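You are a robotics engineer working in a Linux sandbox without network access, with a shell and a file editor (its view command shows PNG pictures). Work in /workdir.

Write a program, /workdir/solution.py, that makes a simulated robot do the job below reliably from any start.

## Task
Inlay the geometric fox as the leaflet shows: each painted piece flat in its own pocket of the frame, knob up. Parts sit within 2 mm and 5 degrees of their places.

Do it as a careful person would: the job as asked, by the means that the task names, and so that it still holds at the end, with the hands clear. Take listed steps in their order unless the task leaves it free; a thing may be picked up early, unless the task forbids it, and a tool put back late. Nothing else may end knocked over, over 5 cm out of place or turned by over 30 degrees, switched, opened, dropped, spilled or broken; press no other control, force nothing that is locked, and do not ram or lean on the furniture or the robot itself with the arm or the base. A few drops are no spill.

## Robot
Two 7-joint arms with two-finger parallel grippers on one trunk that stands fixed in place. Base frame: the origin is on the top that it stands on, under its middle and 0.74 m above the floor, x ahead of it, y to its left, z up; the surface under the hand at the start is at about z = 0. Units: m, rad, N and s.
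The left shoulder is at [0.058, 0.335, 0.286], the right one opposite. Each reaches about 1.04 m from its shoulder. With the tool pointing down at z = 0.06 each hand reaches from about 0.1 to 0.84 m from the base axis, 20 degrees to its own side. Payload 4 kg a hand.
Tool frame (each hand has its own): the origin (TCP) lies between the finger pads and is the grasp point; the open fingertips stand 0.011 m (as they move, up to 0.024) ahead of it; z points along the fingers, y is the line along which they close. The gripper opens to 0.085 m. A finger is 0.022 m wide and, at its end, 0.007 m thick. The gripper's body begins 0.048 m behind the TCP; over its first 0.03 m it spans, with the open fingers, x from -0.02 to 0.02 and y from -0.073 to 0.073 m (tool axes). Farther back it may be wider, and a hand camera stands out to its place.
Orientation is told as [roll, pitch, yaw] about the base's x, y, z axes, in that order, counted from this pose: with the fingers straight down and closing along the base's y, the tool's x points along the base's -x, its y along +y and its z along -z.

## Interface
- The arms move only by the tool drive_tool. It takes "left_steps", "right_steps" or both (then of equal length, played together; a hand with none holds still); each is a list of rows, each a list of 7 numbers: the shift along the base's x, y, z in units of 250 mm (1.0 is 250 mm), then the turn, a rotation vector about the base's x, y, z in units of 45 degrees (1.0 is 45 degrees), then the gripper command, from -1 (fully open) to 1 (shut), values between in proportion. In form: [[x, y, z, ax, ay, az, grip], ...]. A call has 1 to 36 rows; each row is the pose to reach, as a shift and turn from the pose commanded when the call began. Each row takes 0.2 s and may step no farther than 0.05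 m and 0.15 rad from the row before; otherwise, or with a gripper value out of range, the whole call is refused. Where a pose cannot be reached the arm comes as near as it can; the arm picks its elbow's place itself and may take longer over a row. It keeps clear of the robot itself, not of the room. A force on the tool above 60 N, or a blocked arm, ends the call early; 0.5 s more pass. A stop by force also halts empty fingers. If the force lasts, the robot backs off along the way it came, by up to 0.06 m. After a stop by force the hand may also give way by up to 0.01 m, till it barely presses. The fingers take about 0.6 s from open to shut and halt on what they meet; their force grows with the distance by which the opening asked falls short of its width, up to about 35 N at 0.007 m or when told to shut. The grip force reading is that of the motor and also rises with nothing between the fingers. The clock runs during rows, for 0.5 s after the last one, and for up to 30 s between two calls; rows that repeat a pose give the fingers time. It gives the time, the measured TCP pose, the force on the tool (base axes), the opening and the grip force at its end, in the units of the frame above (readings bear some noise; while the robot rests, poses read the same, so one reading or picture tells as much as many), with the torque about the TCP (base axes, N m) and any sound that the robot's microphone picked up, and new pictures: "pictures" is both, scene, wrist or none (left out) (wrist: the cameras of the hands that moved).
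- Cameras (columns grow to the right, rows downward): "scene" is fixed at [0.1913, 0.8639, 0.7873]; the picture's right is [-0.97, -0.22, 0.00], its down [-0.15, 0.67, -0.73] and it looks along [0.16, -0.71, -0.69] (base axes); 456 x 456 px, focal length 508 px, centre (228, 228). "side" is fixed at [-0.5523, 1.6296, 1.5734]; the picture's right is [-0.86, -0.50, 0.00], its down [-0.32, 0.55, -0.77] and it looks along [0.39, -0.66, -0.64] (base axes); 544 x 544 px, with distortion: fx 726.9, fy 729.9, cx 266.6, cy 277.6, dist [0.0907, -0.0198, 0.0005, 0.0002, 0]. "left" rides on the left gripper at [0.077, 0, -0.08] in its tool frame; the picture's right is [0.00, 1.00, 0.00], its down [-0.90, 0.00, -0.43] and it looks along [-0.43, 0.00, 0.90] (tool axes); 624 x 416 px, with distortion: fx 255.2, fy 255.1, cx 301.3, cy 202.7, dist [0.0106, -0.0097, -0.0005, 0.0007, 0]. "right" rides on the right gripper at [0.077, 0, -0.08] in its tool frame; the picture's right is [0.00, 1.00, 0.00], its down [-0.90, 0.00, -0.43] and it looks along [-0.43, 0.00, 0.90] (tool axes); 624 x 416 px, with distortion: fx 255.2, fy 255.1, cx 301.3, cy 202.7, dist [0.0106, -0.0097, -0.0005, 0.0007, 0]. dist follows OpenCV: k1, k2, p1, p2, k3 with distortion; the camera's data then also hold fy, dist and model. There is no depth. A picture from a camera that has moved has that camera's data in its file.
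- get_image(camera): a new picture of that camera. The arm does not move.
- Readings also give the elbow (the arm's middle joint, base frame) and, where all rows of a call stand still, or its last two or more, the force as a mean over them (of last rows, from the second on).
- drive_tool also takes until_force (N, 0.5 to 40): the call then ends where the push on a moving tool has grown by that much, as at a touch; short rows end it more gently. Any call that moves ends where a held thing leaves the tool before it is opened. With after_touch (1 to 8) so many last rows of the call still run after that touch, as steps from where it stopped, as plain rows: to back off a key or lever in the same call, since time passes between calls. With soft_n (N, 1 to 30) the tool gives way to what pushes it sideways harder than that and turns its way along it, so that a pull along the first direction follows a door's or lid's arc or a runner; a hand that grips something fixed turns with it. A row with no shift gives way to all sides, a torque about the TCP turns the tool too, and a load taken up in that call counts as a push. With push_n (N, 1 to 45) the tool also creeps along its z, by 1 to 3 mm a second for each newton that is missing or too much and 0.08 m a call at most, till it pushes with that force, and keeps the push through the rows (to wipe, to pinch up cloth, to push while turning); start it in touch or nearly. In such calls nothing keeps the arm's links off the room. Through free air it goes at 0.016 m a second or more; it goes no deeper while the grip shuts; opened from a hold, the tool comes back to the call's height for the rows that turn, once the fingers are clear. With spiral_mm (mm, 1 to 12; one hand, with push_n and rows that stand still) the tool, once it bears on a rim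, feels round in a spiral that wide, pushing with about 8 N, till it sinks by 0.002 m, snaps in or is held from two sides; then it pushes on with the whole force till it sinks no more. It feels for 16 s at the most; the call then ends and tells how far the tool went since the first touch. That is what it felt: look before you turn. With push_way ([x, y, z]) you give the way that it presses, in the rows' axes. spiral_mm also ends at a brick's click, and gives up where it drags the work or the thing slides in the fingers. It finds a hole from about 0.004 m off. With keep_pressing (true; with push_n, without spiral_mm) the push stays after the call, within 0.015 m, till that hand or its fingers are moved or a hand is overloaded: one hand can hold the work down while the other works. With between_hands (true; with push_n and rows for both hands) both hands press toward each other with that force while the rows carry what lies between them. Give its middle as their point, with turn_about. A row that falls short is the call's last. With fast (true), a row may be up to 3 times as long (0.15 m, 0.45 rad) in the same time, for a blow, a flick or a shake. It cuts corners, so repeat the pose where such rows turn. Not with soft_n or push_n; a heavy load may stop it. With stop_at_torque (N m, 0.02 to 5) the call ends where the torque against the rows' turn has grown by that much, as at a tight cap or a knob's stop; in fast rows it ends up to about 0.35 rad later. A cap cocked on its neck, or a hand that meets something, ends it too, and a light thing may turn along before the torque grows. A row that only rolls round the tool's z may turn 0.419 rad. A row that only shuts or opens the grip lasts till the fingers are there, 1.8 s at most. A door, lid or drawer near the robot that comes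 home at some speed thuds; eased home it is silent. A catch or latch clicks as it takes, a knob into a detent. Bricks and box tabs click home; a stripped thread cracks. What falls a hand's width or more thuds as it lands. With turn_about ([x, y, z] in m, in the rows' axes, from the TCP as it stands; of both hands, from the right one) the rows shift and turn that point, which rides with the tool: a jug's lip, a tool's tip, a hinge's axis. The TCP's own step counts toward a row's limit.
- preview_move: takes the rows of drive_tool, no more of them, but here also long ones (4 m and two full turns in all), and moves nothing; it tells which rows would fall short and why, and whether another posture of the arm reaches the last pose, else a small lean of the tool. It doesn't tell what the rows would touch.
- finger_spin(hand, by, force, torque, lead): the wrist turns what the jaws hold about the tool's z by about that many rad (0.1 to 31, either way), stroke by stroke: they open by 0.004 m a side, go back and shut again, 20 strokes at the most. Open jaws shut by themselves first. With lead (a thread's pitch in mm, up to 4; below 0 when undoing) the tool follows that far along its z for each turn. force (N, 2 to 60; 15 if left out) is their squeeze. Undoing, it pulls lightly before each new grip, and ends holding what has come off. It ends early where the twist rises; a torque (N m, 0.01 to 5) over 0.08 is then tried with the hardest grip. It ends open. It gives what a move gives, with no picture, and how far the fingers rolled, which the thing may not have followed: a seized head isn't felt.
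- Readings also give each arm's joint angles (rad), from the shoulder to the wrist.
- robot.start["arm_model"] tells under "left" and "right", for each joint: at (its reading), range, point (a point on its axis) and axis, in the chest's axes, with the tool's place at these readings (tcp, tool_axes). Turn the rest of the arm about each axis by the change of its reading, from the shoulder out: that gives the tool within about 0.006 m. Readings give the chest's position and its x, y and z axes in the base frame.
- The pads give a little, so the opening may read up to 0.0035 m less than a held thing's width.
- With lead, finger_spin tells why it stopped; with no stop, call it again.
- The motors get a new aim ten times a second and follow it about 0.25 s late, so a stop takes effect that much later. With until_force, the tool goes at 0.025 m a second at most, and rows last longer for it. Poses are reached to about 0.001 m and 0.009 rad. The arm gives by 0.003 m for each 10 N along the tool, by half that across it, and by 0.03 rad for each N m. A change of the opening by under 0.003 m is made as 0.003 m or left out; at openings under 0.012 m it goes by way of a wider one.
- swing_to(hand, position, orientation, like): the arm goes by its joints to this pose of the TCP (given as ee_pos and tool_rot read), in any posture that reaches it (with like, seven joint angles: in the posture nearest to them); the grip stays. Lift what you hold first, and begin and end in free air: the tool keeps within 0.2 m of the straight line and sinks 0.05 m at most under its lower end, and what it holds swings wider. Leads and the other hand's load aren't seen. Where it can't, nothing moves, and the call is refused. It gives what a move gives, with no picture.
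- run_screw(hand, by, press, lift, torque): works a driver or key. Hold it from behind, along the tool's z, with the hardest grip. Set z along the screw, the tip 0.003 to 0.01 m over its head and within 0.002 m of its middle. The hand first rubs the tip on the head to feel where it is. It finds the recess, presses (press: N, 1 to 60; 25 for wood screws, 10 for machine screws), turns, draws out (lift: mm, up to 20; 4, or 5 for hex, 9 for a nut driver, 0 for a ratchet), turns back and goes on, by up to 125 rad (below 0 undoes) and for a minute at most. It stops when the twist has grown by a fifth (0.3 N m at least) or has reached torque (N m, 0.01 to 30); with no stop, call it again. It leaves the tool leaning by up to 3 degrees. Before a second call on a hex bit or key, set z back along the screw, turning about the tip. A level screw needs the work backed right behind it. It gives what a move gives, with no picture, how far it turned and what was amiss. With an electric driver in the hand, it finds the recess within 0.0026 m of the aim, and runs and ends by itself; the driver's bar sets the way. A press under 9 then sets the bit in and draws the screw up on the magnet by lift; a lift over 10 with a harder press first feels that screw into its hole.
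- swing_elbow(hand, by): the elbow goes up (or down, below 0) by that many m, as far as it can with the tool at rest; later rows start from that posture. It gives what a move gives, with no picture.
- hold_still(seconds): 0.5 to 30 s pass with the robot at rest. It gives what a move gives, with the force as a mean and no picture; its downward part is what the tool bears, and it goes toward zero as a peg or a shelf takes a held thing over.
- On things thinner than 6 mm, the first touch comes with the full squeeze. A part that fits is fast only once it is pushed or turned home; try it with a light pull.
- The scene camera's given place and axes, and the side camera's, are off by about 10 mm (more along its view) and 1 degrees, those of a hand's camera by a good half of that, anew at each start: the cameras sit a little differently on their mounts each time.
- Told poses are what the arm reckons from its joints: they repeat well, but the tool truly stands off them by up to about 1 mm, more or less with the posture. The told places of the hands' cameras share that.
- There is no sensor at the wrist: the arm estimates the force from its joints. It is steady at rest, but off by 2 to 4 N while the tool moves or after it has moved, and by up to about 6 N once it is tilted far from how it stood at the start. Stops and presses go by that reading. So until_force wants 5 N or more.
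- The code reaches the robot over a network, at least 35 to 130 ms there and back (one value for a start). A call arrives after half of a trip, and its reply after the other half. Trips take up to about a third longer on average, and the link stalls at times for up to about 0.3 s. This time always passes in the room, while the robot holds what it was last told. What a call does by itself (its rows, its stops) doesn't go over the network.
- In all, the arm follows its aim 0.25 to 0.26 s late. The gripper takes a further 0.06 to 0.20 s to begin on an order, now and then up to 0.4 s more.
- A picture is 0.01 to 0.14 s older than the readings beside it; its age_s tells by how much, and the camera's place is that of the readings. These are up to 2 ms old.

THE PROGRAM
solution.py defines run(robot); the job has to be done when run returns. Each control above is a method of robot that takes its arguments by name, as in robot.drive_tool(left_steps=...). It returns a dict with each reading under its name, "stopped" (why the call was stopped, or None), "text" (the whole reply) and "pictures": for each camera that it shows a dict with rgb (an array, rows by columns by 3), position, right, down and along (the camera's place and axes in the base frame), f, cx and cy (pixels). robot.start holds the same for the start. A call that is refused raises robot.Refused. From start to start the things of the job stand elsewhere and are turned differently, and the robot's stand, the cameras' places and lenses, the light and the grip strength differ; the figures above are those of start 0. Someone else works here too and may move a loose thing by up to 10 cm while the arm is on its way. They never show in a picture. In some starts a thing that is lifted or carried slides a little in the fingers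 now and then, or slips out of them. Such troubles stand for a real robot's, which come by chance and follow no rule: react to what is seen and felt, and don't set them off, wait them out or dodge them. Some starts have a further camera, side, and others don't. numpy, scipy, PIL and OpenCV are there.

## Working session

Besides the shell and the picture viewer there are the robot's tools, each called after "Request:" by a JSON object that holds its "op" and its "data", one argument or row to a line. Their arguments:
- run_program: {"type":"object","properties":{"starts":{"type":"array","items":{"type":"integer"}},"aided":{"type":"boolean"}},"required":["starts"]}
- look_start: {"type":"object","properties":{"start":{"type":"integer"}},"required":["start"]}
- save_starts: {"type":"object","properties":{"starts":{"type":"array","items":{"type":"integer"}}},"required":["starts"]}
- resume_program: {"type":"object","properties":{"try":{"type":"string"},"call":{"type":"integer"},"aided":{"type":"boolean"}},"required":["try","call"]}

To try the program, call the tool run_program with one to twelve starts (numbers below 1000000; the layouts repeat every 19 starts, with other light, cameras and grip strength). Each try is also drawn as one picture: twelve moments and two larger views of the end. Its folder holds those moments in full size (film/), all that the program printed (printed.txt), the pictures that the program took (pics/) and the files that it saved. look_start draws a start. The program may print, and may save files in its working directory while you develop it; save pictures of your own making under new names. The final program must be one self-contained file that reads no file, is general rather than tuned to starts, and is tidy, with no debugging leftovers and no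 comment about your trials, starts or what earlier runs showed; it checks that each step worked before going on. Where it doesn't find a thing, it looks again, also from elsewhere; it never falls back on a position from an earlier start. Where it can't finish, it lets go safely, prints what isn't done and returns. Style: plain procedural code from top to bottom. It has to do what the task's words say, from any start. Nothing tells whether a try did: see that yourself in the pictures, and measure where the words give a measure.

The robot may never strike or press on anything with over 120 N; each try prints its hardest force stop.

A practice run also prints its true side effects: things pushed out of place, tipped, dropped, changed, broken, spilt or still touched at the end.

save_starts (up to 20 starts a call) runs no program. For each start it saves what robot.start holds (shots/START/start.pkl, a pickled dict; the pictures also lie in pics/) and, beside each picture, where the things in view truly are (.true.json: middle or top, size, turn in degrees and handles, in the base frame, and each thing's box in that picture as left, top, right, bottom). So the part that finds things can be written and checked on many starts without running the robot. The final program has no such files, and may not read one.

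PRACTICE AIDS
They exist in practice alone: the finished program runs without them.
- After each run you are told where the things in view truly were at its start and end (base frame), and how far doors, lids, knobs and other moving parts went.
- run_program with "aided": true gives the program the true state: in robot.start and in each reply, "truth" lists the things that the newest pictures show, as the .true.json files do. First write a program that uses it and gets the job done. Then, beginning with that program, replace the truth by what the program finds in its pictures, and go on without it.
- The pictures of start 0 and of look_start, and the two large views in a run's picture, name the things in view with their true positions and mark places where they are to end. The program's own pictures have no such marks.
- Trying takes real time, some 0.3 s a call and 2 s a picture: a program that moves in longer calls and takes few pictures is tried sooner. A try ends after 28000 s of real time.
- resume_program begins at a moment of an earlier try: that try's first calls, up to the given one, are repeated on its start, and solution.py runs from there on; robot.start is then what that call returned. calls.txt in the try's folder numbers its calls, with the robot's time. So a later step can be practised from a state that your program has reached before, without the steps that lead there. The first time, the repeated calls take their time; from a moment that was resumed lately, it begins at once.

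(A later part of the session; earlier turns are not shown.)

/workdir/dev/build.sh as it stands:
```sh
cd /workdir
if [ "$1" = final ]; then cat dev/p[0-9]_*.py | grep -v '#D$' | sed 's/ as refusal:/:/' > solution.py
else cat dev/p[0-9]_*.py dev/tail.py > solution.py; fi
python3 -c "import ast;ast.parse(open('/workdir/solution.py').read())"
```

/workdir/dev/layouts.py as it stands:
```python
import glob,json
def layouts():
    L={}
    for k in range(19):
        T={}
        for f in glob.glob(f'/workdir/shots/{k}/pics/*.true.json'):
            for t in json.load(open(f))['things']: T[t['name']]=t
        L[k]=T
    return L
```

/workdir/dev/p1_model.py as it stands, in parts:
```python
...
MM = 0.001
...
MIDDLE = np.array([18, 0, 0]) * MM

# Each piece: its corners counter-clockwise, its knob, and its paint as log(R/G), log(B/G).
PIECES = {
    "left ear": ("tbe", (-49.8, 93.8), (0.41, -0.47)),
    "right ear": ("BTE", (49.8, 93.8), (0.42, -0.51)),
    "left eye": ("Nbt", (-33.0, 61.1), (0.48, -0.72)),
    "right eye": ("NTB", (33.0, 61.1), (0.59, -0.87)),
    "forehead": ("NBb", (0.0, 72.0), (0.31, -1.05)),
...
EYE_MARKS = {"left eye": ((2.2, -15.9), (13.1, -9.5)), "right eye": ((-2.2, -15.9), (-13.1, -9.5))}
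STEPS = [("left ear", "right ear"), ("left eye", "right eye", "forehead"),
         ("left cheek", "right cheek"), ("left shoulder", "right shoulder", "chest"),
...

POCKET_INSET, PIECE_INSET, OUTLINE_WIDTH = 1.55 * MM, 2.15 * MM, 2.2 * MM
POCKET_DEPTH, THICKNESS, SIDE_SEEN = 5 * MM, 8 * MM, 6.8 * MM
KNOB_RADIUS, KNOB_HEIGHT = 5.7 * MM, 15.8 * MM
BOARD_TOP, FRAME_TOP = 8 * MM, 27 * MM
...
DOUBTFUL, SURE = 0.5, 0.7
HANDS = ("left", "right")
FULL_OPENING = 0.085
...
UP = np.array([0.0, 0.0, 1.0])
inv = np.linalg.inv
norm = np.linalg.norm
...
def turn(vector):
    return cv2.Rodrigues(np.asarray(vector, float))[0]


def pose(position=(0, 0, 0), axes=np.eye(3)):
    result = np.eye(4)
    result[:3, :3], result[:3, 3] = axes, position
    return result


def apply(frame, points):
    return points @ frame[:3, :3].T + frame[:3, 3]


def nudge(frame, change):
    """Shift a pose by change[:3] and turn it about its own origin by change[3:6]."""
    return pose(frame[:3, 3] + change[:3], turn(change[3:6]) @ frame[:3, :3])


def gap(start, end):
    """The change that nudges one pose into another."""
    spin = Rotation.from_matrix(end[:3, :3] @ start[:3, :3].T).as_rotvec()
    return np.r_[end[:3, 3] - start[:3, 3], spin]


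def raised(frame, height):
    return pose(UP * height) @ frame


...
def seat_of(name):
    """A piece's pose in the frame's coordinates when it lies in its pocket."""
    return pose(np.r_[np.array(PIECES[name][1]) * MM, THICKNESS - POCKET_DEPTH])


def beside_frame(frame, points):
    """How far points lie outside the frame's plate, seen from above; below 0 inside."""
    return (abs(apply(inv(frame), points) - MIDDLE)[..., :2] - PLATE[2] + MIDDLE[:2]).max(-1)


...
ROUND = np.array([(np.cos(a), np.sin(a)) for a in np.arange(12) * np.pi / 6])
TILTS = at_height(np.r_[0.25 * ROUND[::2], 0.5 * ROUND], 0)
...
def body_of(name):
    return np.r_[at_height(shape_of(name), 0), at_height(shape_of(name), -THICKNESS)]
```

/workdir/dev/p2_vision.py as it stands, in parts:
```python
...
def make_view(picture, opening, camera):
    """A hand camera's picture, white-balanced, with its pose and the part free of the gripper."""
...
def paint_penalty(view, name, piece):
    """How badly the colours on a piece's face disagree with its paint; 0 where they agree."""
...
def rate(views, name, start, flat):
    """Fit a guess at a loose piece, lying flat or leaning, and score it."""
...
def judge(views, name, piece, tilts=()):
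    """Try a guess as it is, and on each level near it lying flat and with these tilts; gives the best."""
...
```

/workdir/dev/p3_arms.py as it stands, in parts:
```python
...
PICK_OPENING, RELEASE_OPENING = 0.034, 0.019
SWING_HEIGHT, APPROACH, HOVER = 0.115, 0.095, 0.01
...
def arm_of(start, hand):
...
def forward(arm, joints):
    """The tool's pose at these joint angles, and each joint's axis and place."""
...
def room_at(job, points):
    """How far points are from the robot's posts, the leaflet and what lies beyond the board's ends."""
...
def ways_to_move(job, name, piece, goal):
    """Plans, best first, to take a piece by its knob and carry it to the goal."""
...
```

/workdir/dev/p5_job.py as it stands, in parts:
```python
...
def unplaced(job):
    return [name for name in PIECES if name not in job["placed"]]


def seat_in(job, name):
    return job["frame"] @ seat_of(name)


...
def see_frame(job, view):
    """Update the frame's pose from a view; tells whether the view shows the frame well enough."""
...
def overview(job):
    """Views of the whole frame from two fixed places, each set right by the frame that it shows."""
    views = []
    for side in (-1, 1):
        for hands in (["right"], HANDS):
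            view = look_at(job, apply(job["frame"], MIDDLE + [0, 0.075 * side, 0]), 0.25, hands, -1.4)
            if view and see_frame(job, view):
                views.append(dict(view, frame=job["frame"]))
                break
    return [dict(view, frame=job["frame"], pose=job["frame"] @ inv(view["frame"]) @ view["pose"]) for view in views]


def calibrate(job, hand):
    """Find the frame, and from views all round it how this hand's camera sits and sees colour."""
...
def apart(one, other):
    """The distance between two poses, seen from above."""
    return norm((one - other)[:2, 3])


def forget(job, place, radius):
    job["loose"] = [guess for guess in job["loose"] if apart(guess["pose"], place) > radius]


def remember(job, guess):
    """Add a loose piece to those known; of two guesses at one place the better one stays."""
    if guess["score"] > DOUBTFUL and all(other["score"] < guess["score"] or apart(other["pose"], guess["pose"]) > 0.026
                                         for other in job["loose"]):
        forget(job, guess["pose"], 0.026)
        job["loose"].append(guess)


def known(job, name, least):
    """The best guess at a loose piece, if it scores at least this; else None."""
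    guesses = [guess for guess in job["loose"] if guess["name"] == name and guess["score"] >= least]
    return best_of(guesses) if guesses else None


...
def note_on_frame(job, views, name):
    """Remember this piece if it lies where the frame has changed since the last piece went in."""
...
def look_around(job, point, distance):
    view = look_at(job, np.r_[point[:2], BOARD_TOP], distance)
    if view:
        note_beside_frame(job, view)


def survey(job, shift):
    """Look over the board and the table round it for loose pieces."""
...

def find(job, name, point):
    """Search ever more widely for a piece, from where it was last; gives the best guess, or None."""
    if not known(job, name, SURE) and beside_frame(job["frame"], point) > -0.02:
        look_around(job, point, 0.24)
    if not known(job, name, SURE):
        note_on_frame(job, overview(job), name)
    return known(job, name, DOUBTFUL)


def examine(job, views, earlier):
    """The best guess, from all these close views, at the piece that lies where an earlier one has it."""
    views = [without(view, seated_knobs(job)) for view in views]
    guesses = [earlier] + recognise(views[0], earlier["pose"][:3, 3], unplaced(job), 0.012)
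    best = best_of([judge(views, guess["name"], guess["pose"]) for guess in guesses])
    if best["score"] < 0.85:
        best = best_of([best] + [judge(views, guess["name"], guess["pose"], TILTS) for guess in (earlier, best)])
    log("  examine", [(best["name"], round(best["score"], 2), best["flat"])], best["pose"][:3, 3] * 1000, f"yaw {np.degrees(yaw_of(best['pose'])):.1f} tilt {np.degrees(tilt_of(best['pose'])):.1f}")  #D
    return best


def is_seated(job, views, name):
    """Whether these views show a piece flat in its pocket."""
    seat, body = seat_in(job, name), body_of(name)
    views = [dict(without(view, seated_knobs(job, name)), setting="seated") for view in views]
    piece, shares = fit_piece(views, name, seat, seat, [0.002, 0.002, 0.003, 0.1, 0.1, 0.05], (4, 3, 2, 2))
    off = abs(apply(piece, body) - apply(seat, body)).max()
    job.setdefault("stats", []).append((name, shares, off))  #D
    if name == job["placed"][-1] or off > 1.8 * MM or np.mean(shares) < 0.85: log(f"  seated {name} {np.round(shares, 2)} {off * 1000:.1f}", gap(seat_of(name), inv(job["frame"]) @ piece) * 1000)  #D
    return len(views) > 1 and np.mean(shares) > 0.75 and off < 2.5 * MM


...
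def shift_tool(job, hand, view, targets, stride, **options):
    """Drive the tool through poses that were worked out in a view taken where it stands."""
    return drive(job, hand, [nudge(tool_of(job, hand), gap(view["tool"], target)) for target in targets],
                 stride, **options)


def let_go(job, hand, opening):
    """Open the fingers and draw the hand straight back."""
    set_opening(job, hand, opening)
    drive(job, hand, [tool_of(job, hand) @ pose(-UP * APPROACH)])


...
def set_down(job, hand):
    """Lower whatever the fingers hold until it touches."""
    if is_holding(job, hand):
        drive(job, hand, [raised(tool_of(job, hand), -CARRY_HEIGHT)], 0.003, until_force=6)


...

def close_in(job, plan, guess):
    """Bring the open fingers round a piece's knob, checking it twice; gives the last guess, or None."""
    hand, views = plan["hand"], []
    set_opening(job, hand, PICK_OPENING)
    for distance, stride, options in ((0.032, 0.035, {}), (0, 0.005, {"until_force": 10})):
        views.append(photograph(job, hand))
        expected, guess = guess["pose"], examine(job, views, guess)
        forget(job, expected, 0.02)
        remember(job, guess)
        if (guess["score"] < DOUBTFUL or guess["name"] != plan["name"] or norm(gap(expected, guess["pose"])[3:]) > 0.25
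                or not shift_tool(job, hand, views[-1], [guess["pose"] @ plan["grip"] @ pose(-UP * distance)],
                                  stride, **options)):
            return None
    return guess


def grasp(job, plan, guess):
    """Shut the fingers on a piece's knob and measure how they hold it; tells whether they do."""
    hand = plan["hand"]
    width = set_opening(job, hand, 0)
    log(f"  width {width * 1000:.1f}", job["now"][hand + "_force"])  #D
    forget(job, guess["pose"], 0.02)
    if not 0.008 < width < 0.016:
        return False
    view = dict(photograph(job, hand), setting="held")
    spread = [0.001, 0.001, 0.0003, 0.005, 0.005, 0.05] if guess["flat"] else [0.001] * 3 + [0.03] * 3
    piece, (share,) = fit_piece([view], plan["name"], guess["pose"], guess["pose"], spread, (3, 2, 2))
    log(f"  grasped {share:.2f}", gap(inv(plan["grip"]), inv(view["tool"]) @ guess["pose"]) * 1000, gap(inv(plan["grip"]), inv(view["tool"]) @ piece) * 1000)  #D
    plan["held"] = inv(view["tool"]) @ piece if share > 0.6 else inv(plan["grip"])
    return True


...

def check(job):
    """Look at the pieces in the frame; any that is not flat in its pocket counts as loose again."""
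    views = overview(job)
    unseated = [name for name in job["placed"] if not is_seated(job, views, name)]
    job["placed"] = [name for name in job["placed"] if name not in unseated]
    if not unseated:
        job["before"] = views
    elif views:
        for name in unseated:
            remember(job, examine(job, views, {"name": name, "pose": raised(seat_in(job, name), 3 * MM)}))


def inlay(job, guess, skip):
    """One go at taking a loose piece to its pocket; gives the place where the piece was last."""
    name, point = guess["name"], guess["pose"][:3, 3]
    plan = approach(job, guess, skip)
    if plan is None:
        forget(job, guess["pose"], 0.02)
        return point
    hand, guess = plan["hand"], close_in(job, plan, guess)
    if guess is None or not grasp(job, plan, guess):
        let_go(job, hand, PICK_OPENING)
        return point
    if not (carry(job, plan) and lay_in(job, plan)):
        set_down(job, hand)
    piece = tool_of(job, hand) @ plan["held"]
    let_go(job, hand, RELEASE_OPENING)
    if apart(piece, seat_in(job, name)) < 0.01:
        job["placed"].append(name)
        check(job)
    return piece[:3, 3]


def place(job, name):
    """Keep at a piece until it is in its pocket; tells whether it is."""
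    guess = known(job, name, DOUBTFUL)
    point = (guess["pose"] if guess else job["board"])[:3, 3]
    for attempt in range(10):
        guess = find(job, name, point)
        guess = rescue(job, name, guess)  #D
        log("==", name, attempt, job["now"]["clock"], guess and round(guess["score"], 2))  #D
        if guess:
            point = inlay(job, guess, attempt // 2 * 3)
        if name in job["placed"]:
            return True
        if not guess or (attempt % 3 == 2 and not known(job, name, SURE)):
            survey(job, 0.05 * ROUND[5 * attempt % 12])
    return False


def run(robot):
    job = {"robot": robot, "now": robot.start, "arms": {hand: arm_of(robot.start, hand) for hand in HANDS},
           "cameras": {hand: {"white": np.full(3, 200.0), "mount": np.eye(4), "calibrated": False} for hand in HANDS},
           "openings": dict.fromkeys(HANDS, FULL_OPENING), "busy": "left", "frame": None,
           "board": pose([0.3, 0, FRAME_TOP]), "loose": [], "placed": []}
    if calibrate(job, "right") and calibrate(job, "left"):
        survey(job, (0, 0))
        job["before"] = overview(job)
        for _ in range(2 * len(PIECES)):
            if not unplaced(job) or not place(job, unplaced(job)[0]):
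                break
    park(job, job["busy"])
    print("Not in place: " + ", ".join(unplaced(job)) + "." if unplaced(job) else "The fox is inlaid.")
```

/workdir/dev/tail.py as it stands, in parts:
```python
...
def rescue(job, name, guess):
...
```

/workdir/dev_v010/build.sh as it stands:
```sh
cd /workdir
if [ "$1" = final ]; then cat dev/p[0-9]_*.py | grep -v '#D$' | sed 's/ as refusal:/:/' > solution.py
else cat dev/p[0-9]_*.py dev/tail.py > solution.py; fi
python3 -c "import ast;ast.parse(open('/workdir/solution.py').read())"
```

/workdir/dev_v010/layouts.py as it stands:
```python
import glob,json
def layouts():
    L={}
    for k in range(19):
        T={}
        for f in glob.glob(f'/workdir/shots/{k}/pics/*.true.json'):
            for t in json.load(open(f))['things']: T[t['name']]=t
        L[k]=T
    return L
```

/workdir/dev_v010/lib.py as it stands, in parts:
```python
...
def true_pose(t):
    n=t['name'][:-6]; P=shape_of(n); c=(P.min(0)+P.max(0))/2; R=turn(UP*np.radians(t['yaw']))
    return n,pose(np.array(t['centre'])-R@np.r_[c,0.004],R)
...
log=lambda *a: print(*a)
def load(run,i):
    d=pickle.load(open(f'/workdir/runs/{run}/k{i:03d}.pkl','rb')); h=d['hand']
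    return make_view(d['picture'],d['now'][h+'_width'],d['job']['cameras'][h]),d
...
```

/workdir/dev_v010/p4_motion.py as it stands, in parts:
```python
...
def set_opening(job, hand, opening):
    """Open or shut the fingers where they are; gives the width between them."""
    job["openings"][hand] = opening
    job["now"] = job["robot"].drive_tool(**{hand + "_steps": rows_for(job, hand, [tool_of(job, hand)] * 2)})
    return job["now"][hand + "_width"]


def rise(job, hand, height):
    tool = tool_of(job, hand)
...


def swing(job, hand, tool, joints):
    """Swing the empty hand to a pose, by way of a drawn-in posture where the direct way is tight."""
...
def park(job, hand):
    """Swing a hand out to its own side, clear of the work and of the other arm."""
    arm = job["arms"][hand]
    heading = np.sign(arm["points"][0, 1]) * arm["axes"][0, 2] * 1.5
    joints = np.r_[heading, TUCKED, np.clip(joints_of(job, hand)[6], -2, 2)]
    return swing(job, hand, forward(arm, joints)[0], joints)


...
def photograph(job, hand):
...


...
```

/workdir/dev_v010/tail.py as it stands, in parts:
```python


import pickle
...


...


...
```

```bash
cd /workdir; cat > dev/t6.py <<'E'
# offline: plans for pieces that were moved by up to 10 cm
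exec(open('/workdir/dev/lib.py').read()); exec(open('/workdir/dev/layouts.py').read())
import time,sys
rng=np.random.default_rng(int(sys.argv[1])); N=bad=0; t0=time.time()
LAY=layouts()
while time.time()-t0<float(sys.argv[2]):
    k=rng.choice(list(LAY)); T=LAY[k]
    st=pickle.load(open(f'shots/{k}/start.pkl','rb'))
    c=T['fox frame']['centre']; R=turn(UP*np.radians(T['fox frame']['yaw']))
    F=pose(np.r_[c[:2],FRAME_TOP]-R@MIDDLE,R)
    loose=[dict(zip(('name','pose'),true_pose(t))) for n,t in T.items() if 'piece' in n]
    job=dict(arms={h:arm_of(st,h) for h in HANDS},frame=F,board=F@pose(MIDDLE),loose=loose,placed=[],busy='right')
    g=loose[rng.integers(14)]; n=g['name']; a=rng.uniform(0,7); r=rng.uniform(.03,.1)
    g['pose']=nudge(g['pose'],np.array([r*np.cos(a),r*np.sin(a),0,0,0,rng.uniform(-.3,.3)]))
    B=apply(g['pose'],body_of(n))
    if beside_frame(F,B).min()<0.003 or room_at(job,B).min()<0.003 or min(apart(o['pose'],g['pose']) for o in loose if o is not g)<0.055: continue
    p=next(ways_to_move(job,n,g['pose'],F@seat_of(n)),None); N+=1
    if p is None: bad+=1; print(k,n,g['pose'][:3,3],'frame',c[:2],'room',room_at(job,g['pose'][:3,3]).round(3),flush=True)
print(N,bad)
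E
OMP_NUM_THREADS=1 python3 dev/t6.py 1 240
```

```text
10 left ear [ 0.016 -0.091  0.008] frame [0.303, 0.05] room 0.037
17 chest [-0.053 -0.083  0.008] frame [0.353, 0.0] room 0.044
10 right ear [0.065 0.26  0.011] frame [0.303, 0.05] room 0.023
15 left leg [ 0.075 -0.255  0.008] frame [0.303, -0.05] room 0.03
8 chest [ 0.114 -0.379  0.016] frame [0.3, -0.037] room 0.026
14 chest [-0.033 -0.105  0.008] frame [0.303, 0.05] room 0.055
15 chest [-0.015 -0.3    0.008] frame [0.303, -0.05] room 0.034
1417 7
```

```bash
cd /workdir; python3 - <<'E'
p='/workdir/dev/p5_job.py'; s=open(p).read()
s=s.replace("MIDDLE + [0, 0.075 * side, 0]), 0.25,","MIDDLE + [0.012, 0.075 * side, 0]), 0.26,")
a=s.index('def find('); b=s.index('def examine(')
s=s[:a]+'''def search(job, name, point, attempt):
    """Look for a piece round the place where it was last, then on the frame, then everywhere."""
    if beside_frame(job["frame"], point) > -0.02:
        look_around(job, point, 0.24)
    if not known(job, name, SURE):
        note_on_frame(job, overview(job), name)
    if not known(job, name, SURE if attempt % 3 == 2 else DOUBTFUL):
        job["loose"] = [guess for guess in job["loose"] if guess["name"] == name]
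        survey(job, 0.04 * ROUND[5 * attempt % 12])


'''+s[b:]
a=s.index('def close_in('); b=s.index('def grasp(')
s=s[:a]+'''def close_in(job, plan, guess):
    """Bring the open fingers round a piece's knob, checking it twice; gives the last guess, or None."""
    hand, name, views = plan["hand"], plan["name"], []
    set_opening(job, hand, PICK_OPENING)
    for distance, stride, options in ((0.032, 0.035, {}), (0, 0.005, {"until_force": 10})):
        views.append(photograph(job, hand))
        expected, guess = guess["pose"], examine(job, views, guess)
        forget(job, expected, 0.02)
        latest = rate(views[-1:], guess["name"], guess["pose"], guess["flat"])
        if min(guess["score"], latest["score"]) <= DOUBTFUL:
            return None
        remember(job, guess)
        if guess["name"] != name or norm(gap(expected, guess["pose"])[3:]) > 0.25:
            return None
        target = guess["pose"] @ plan["grip"] @ pose(-UP * distance)
        if not shift_tool(job, hand, views[-1], [target], stride, **options):
            return None
    return guess


'''+s[b:]
a=s.index('def check('); b=s.index('def inlay(')
s=s[:a]+'''def check(job, name):
    """Count a piece as placed if it lies flat in its pocket, and make sure that the others still do."""
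    job["placed"].append(name)
    views = overview(job)
    unseated = [other for other in job["placed"] if not is_seated(job, views, other)]
    if not unseated:
        job["before"] = views
    for other in [name] if name in unseated else unseated:
        job["placed"].remove(other)
        if views:
            remember(job, judge(views, other, raised(seat_in(job, other), 3 * MM), TILTS))


'''+s[b:]
s=s.replace('''        job["placed"].append(name)
        check(job)
''','''        check(job, name)
''')
a=s.index('def place(')
s=s[:a]+'''def place(job, name):
    """Keep at a piece until it is in its pocket; tells whether it is."""
    guess = known(job, name, DOUBTFUL)
    point = (guess["pose"] if guess else job["board"])[:3, 3]
    for attempt in range(10):
        if attempt or not known(job, name, SURE):
            search(job, name, point, attempt)
        guess = known(job, name, DOUBTFUL)
        guess = rescue(job, name, guess)  #D
        log("==", name, attempt, job["now"]["clock"], guess and round(guess["score"], 2))  #D
        if guess:
            point = inlay(job, guess, attempt // 2 * 3)
        if name in job["placed"]:
            return True
    return False


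def run(robot):
    job = {"robot": robot, "now": robot.start, "busy": "left", "openings": dict.fromkeys(HANDS, FULL_OPENING),
           "arms": {hand: arm_of(robot.start, hand) for hand in HANDS},
           "cameras": {hand: {"white": np.full(3, 200.0), "mount": np.eye(4), "calibrated": False}
                       for hand in HANDS},
           "board": pose([0.3, 0, FRAME_TOP]), "frame": None, "before": [], "loose": [], "placed": []}
    try:
        if calibrate(job, "right") and calibrate(job, "left"):
            survey(job, (0, 0))
            job["before"] = overview(job)
            for _ in range(2 * len(PIECES)):
                if not unplaced(job) or not place(job, unplaced(job)[0]):
                    break
        else:
            print("The frame was not seen well enough.")
    except robot.Refused as error:
        print("The robot refused a move:", error)
        set_down(job, job["busy"])
        let_go(job, job["busy"], PICK_OPENING)
    park(job, job["busy"])
    print("Not in place: " + ", ".join(unplaced(job)) + "." if unplaced(job) else "The fox is inlaid.")
'''
open(p,'w').write(s)
p='/workdir/dev/p4_motion.py'; s=open(p).read()
s=s.replace('''    return swing(job, hand, forward(arm, joints)[0], joints)
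''','''    for height in (SWING_HEIGHT, 0.3):
        rise(job, hand, height)
        if swing(job, hand, forward(arm, joints)[0], joints):
            return True
    log("!! park failed")  #D
    return False
''')
open(p,'w').write(s)
p='/workdir/dev/p1_model.py'; s=open(p).read()
a=s.index('STEPS = ['); b=s.index('\nPOCKET_INSET')
s=s[:a]+s[b:]
s=s.replace("# Each piece: its corners counter-clockwise, its knob, and its paint as log(R/G), log(B/G).","# The pieces in the leaflet's order: corners counter-clockwise, knob, and paint as log(R/G), log(B/G).")
open(p,'w').write(s)
E
cat > /tmp/a.py <<'E'
import sys,re; sys.path.insert(0,'/workdir/dev')
from lib import *
import lib
lib.log=lambda *a:0
run='011_start17'; L=open(f'/workdir/runs/{run}/log.txt').read()
S=[]
for m in re.finditer(r'\[pic (\d+) right t=\d+\]\n  frame.*\n  \[pic (\d+) right t=\d+\]\n  frame.*\n  seated',L):
    views=[]
    for i in (int(m[1]),int(m[2])):
        v,d=load(run,i); J=d['job']; see_frame(J,v); views.append(dict(v,frame=J['frame']))
    views=[dict(v,pose=J['frame']@inv(v['frame'])@v['pose']) for v in views]
    for n in J['placed']: is_seated(J,views,n)
    S+=J['stats']; J.pop('stats')
    if len(J['placed']) in (1,2,5):
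        for n in unplaced(J):
            ok=is_seated(J,views,n); st=J['stats'][-1]
            print('empty',n,ok,np.round(st[1],2),round(st[2]*1000,1),round(judge(views,n,raised(seat_in(J,n),3*MM),TILTS)['score'],2))
print(len(S),'off',np.percentile([s[2]*1000 for s in S],[50,90,100]),'share',np.percentile([np.mean(s[1]) for s in S],[0,10,50]))
E
python3 /tmp/a.py
```

```text
empty right ear False [0.66 0.73] 6.7 0.47
empty left eye False [0.76 0.79] 7.0 0.2
empty right eye False [0.79 0.8 ] 6.3 0.26
empty forehead False [0.79 0.75] 6.9 0.31
empty left cheek False [0.78 0.79] 5.0 0.49
empty right cheek False [0.78 0.79] 5.3 0.52
empty left shoulder False [0.77 0.75] 5.6 0.17
empty right shoulder False [0.79 0.74] 5.5 0.37
empty chest False [0.74 0.77] 7.6 0.43
empty left leg False [0.82 0.76] 7.3 0.16
empty right leg False [0.81 0.81] 7.9 0.2
empty tail tip False [0.82 0.64] 1.5 0.33
empty tail False [0.79 0.76] 6.8 0.42
empty left eye False [0.68 0.8 ] 5.1 0.21
empty right eye False [0.78 0.8 ] 7.1 0.25
empty forehead False [0.72 0.76] 5.0 0.34
empty left cheek False [0.77 0.78] 5.0 0.44
empty right cheek False [0.78 0.81] 5.5 0.5
empty left shoulder False [0.78 0.74] 5.0 0.2
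empty right shoulder False [0.77 0.74] 5.8 0.36
empty chest False [0.72 0.77] 7.2 0.43
empty left leg False [0.8  0.72] 5.2 0.16
empty right leg False [0.81 0.8 ] 7.7 0.19
empty tail tip False [0.83 0.63] 1.7 0.31
empty tail False [0.82 0.59] 3.7 0.41
empty left cheek False [0.77 0.8 ] 5.1 0.36
empty right cheek False [0.77 0.79] 4.8 0.42
empty left shoulder False [0.77 0.76] 5.8 0.15
empty right shoulder False [0.79 0.74] 6.2 0.37
empty chest False [0.74 0.76] 7.8 0.46
empty left leg False [0.82 0.76] 7.5 0.15
empty right leg False [0.81 0.8 ] 7.5 0.21
empty tail tip True [0.85 0.65] 1.5 0.31
empty tail False [0.8  0.77] 6.8 0.38
45 off [0.613 0.859 1.076] share [0.839 0.866 0.938]
```

```bash
cd /workdir; cat > /tmp/a.py <<'E'
import sys,re; sys.path.insert(0,'/workdir/dev')
from lib import *
import lib
lib.log=lambda *a:0
full={n:[] for n in PIECES}; empty={n:[] for n in PIECES}
for run in ['010_start14','010_start9','010_start12','010_start15','010_start8']:
    n=len(glob.glob(f'/workdir/runs/{run}/k*.pkl'))
    for i in (n-1,n):
        v,d=load(run,i); J=d['job']; see_frame(J,v)
        for k in PIECES: full[k].append(paint_penalty(v,k,seat_in(J,k)))
    L=open(f'/workdir/runs/{run}/log.txt').read()
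    i=int(re.findall(r'\[pic (\d+)',L[:L.rindex('mount')])[-1]); v,d=load(run,i); J=load(run,i+1)[1]['job']
    v=make_view(d['picture'],d['now'][d['hand']+'_width'],J['cameras'][d['hand']]); see_frame(J,v)
    for k in PIECES: empty[k].append(paint_penalty(v,k,seat_in(J,k)))
for k in PIECES: print(f'{k:15s}',np.round(full[k],2),np.round(empty[k],2))
E
python3 /tmp/a.py
```

```text
left ear        [0. 0. 0. 0. 0. 0. 0. 0. 0. 0.] [0.   0.   0.01 0.   0.  ]
right ear       [0.01 0.   0.01 0.   0.   0.   0.   0.   0.01 0.01] [0. 0. 0. 0. 0.]
left eye        [0. 0. 0. 0. 0. 0. 0. 0. 0. 0.] [0.24 0.26 0.28 0.25 0.24]
right eye       [0. 0. 0. 0. 0. 0. 0. 0. 0. 0.] [0.34 0.35 0.36 0.35 0.37]
forehead        [0.02 0.03 0.02 0.03 0.02 0.03 0.02 0.03 0.02 0.03] [0.3  0.31 0.32 0.3  0.31]
left cheek      [0. 0. 0. 0. 0. 0. 0. 0. 0. 0.] [0.01 0.   0.   0.01 0.01]
right cheek     [0. 0. 0. 0. 0. 0. 0. 0. 0. 0.] [0.1  0.07 0.07 0.13 0.1 ]
left shoulder   [0.   0.   0.   0.01 0.   0.01 0.   0.   0.   0.  ] [0.32 0.33 0.34 0.29 0.3 ]
right shoulder  [0.07 0.03 0.05 0.03 0.05 0.02 0.06 0.02 0.07 0.03] [0.09 0.11 0.11 0.07 0.09]
chest           [0. 0. 0. 0. 0. 0. 0. 0. 0. 0.] [0. 0. 0. 0. 0.]
left leg        [0. 0. 0. 0. 0. 0. 0. 0. 0. 0.] [0.19 0.2  0.2  0.16 0.19]
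right leg       [0. 0. 0. 0. 0. 0. 0. 0. 0. 0.] [0.16 0.2  0.18 0.16 0.19]
tail tip        [0. 0. 0. 0. 0. 0. 0. 0. 0. 0.] [0.38 0.32 0.35 0.41 0.4 ]
tail            [0.01 0.02 0.   0.01 0.   0.   0.   0.01 0.01 0.  ] [0.05 0.08 0.07 0.05 0.08]
```

```bash
cd /workdir; python3 - <<'E'
p='/workdir/dev/p5_job.py'; s=open(p).read()
s=s.replace('''    return len(views) > 1 and np.mean(shares) > 0.75 and off < 2.5 * MM''','''    return (len(views) > 1 and np.mean(shares) > 0.75 and off < 2.2 * MM
            and min(paint_penalty(view, name, piece) for view in views) < 0.2)''')
open(p,'w').write(s)
E
sed -i 's/^DROPS = .*/DROPS = 0.0/' dev/tail.py; sh dev/build.sh; rm -rf runs/00[2-8]*
```

```text
(no output)
```

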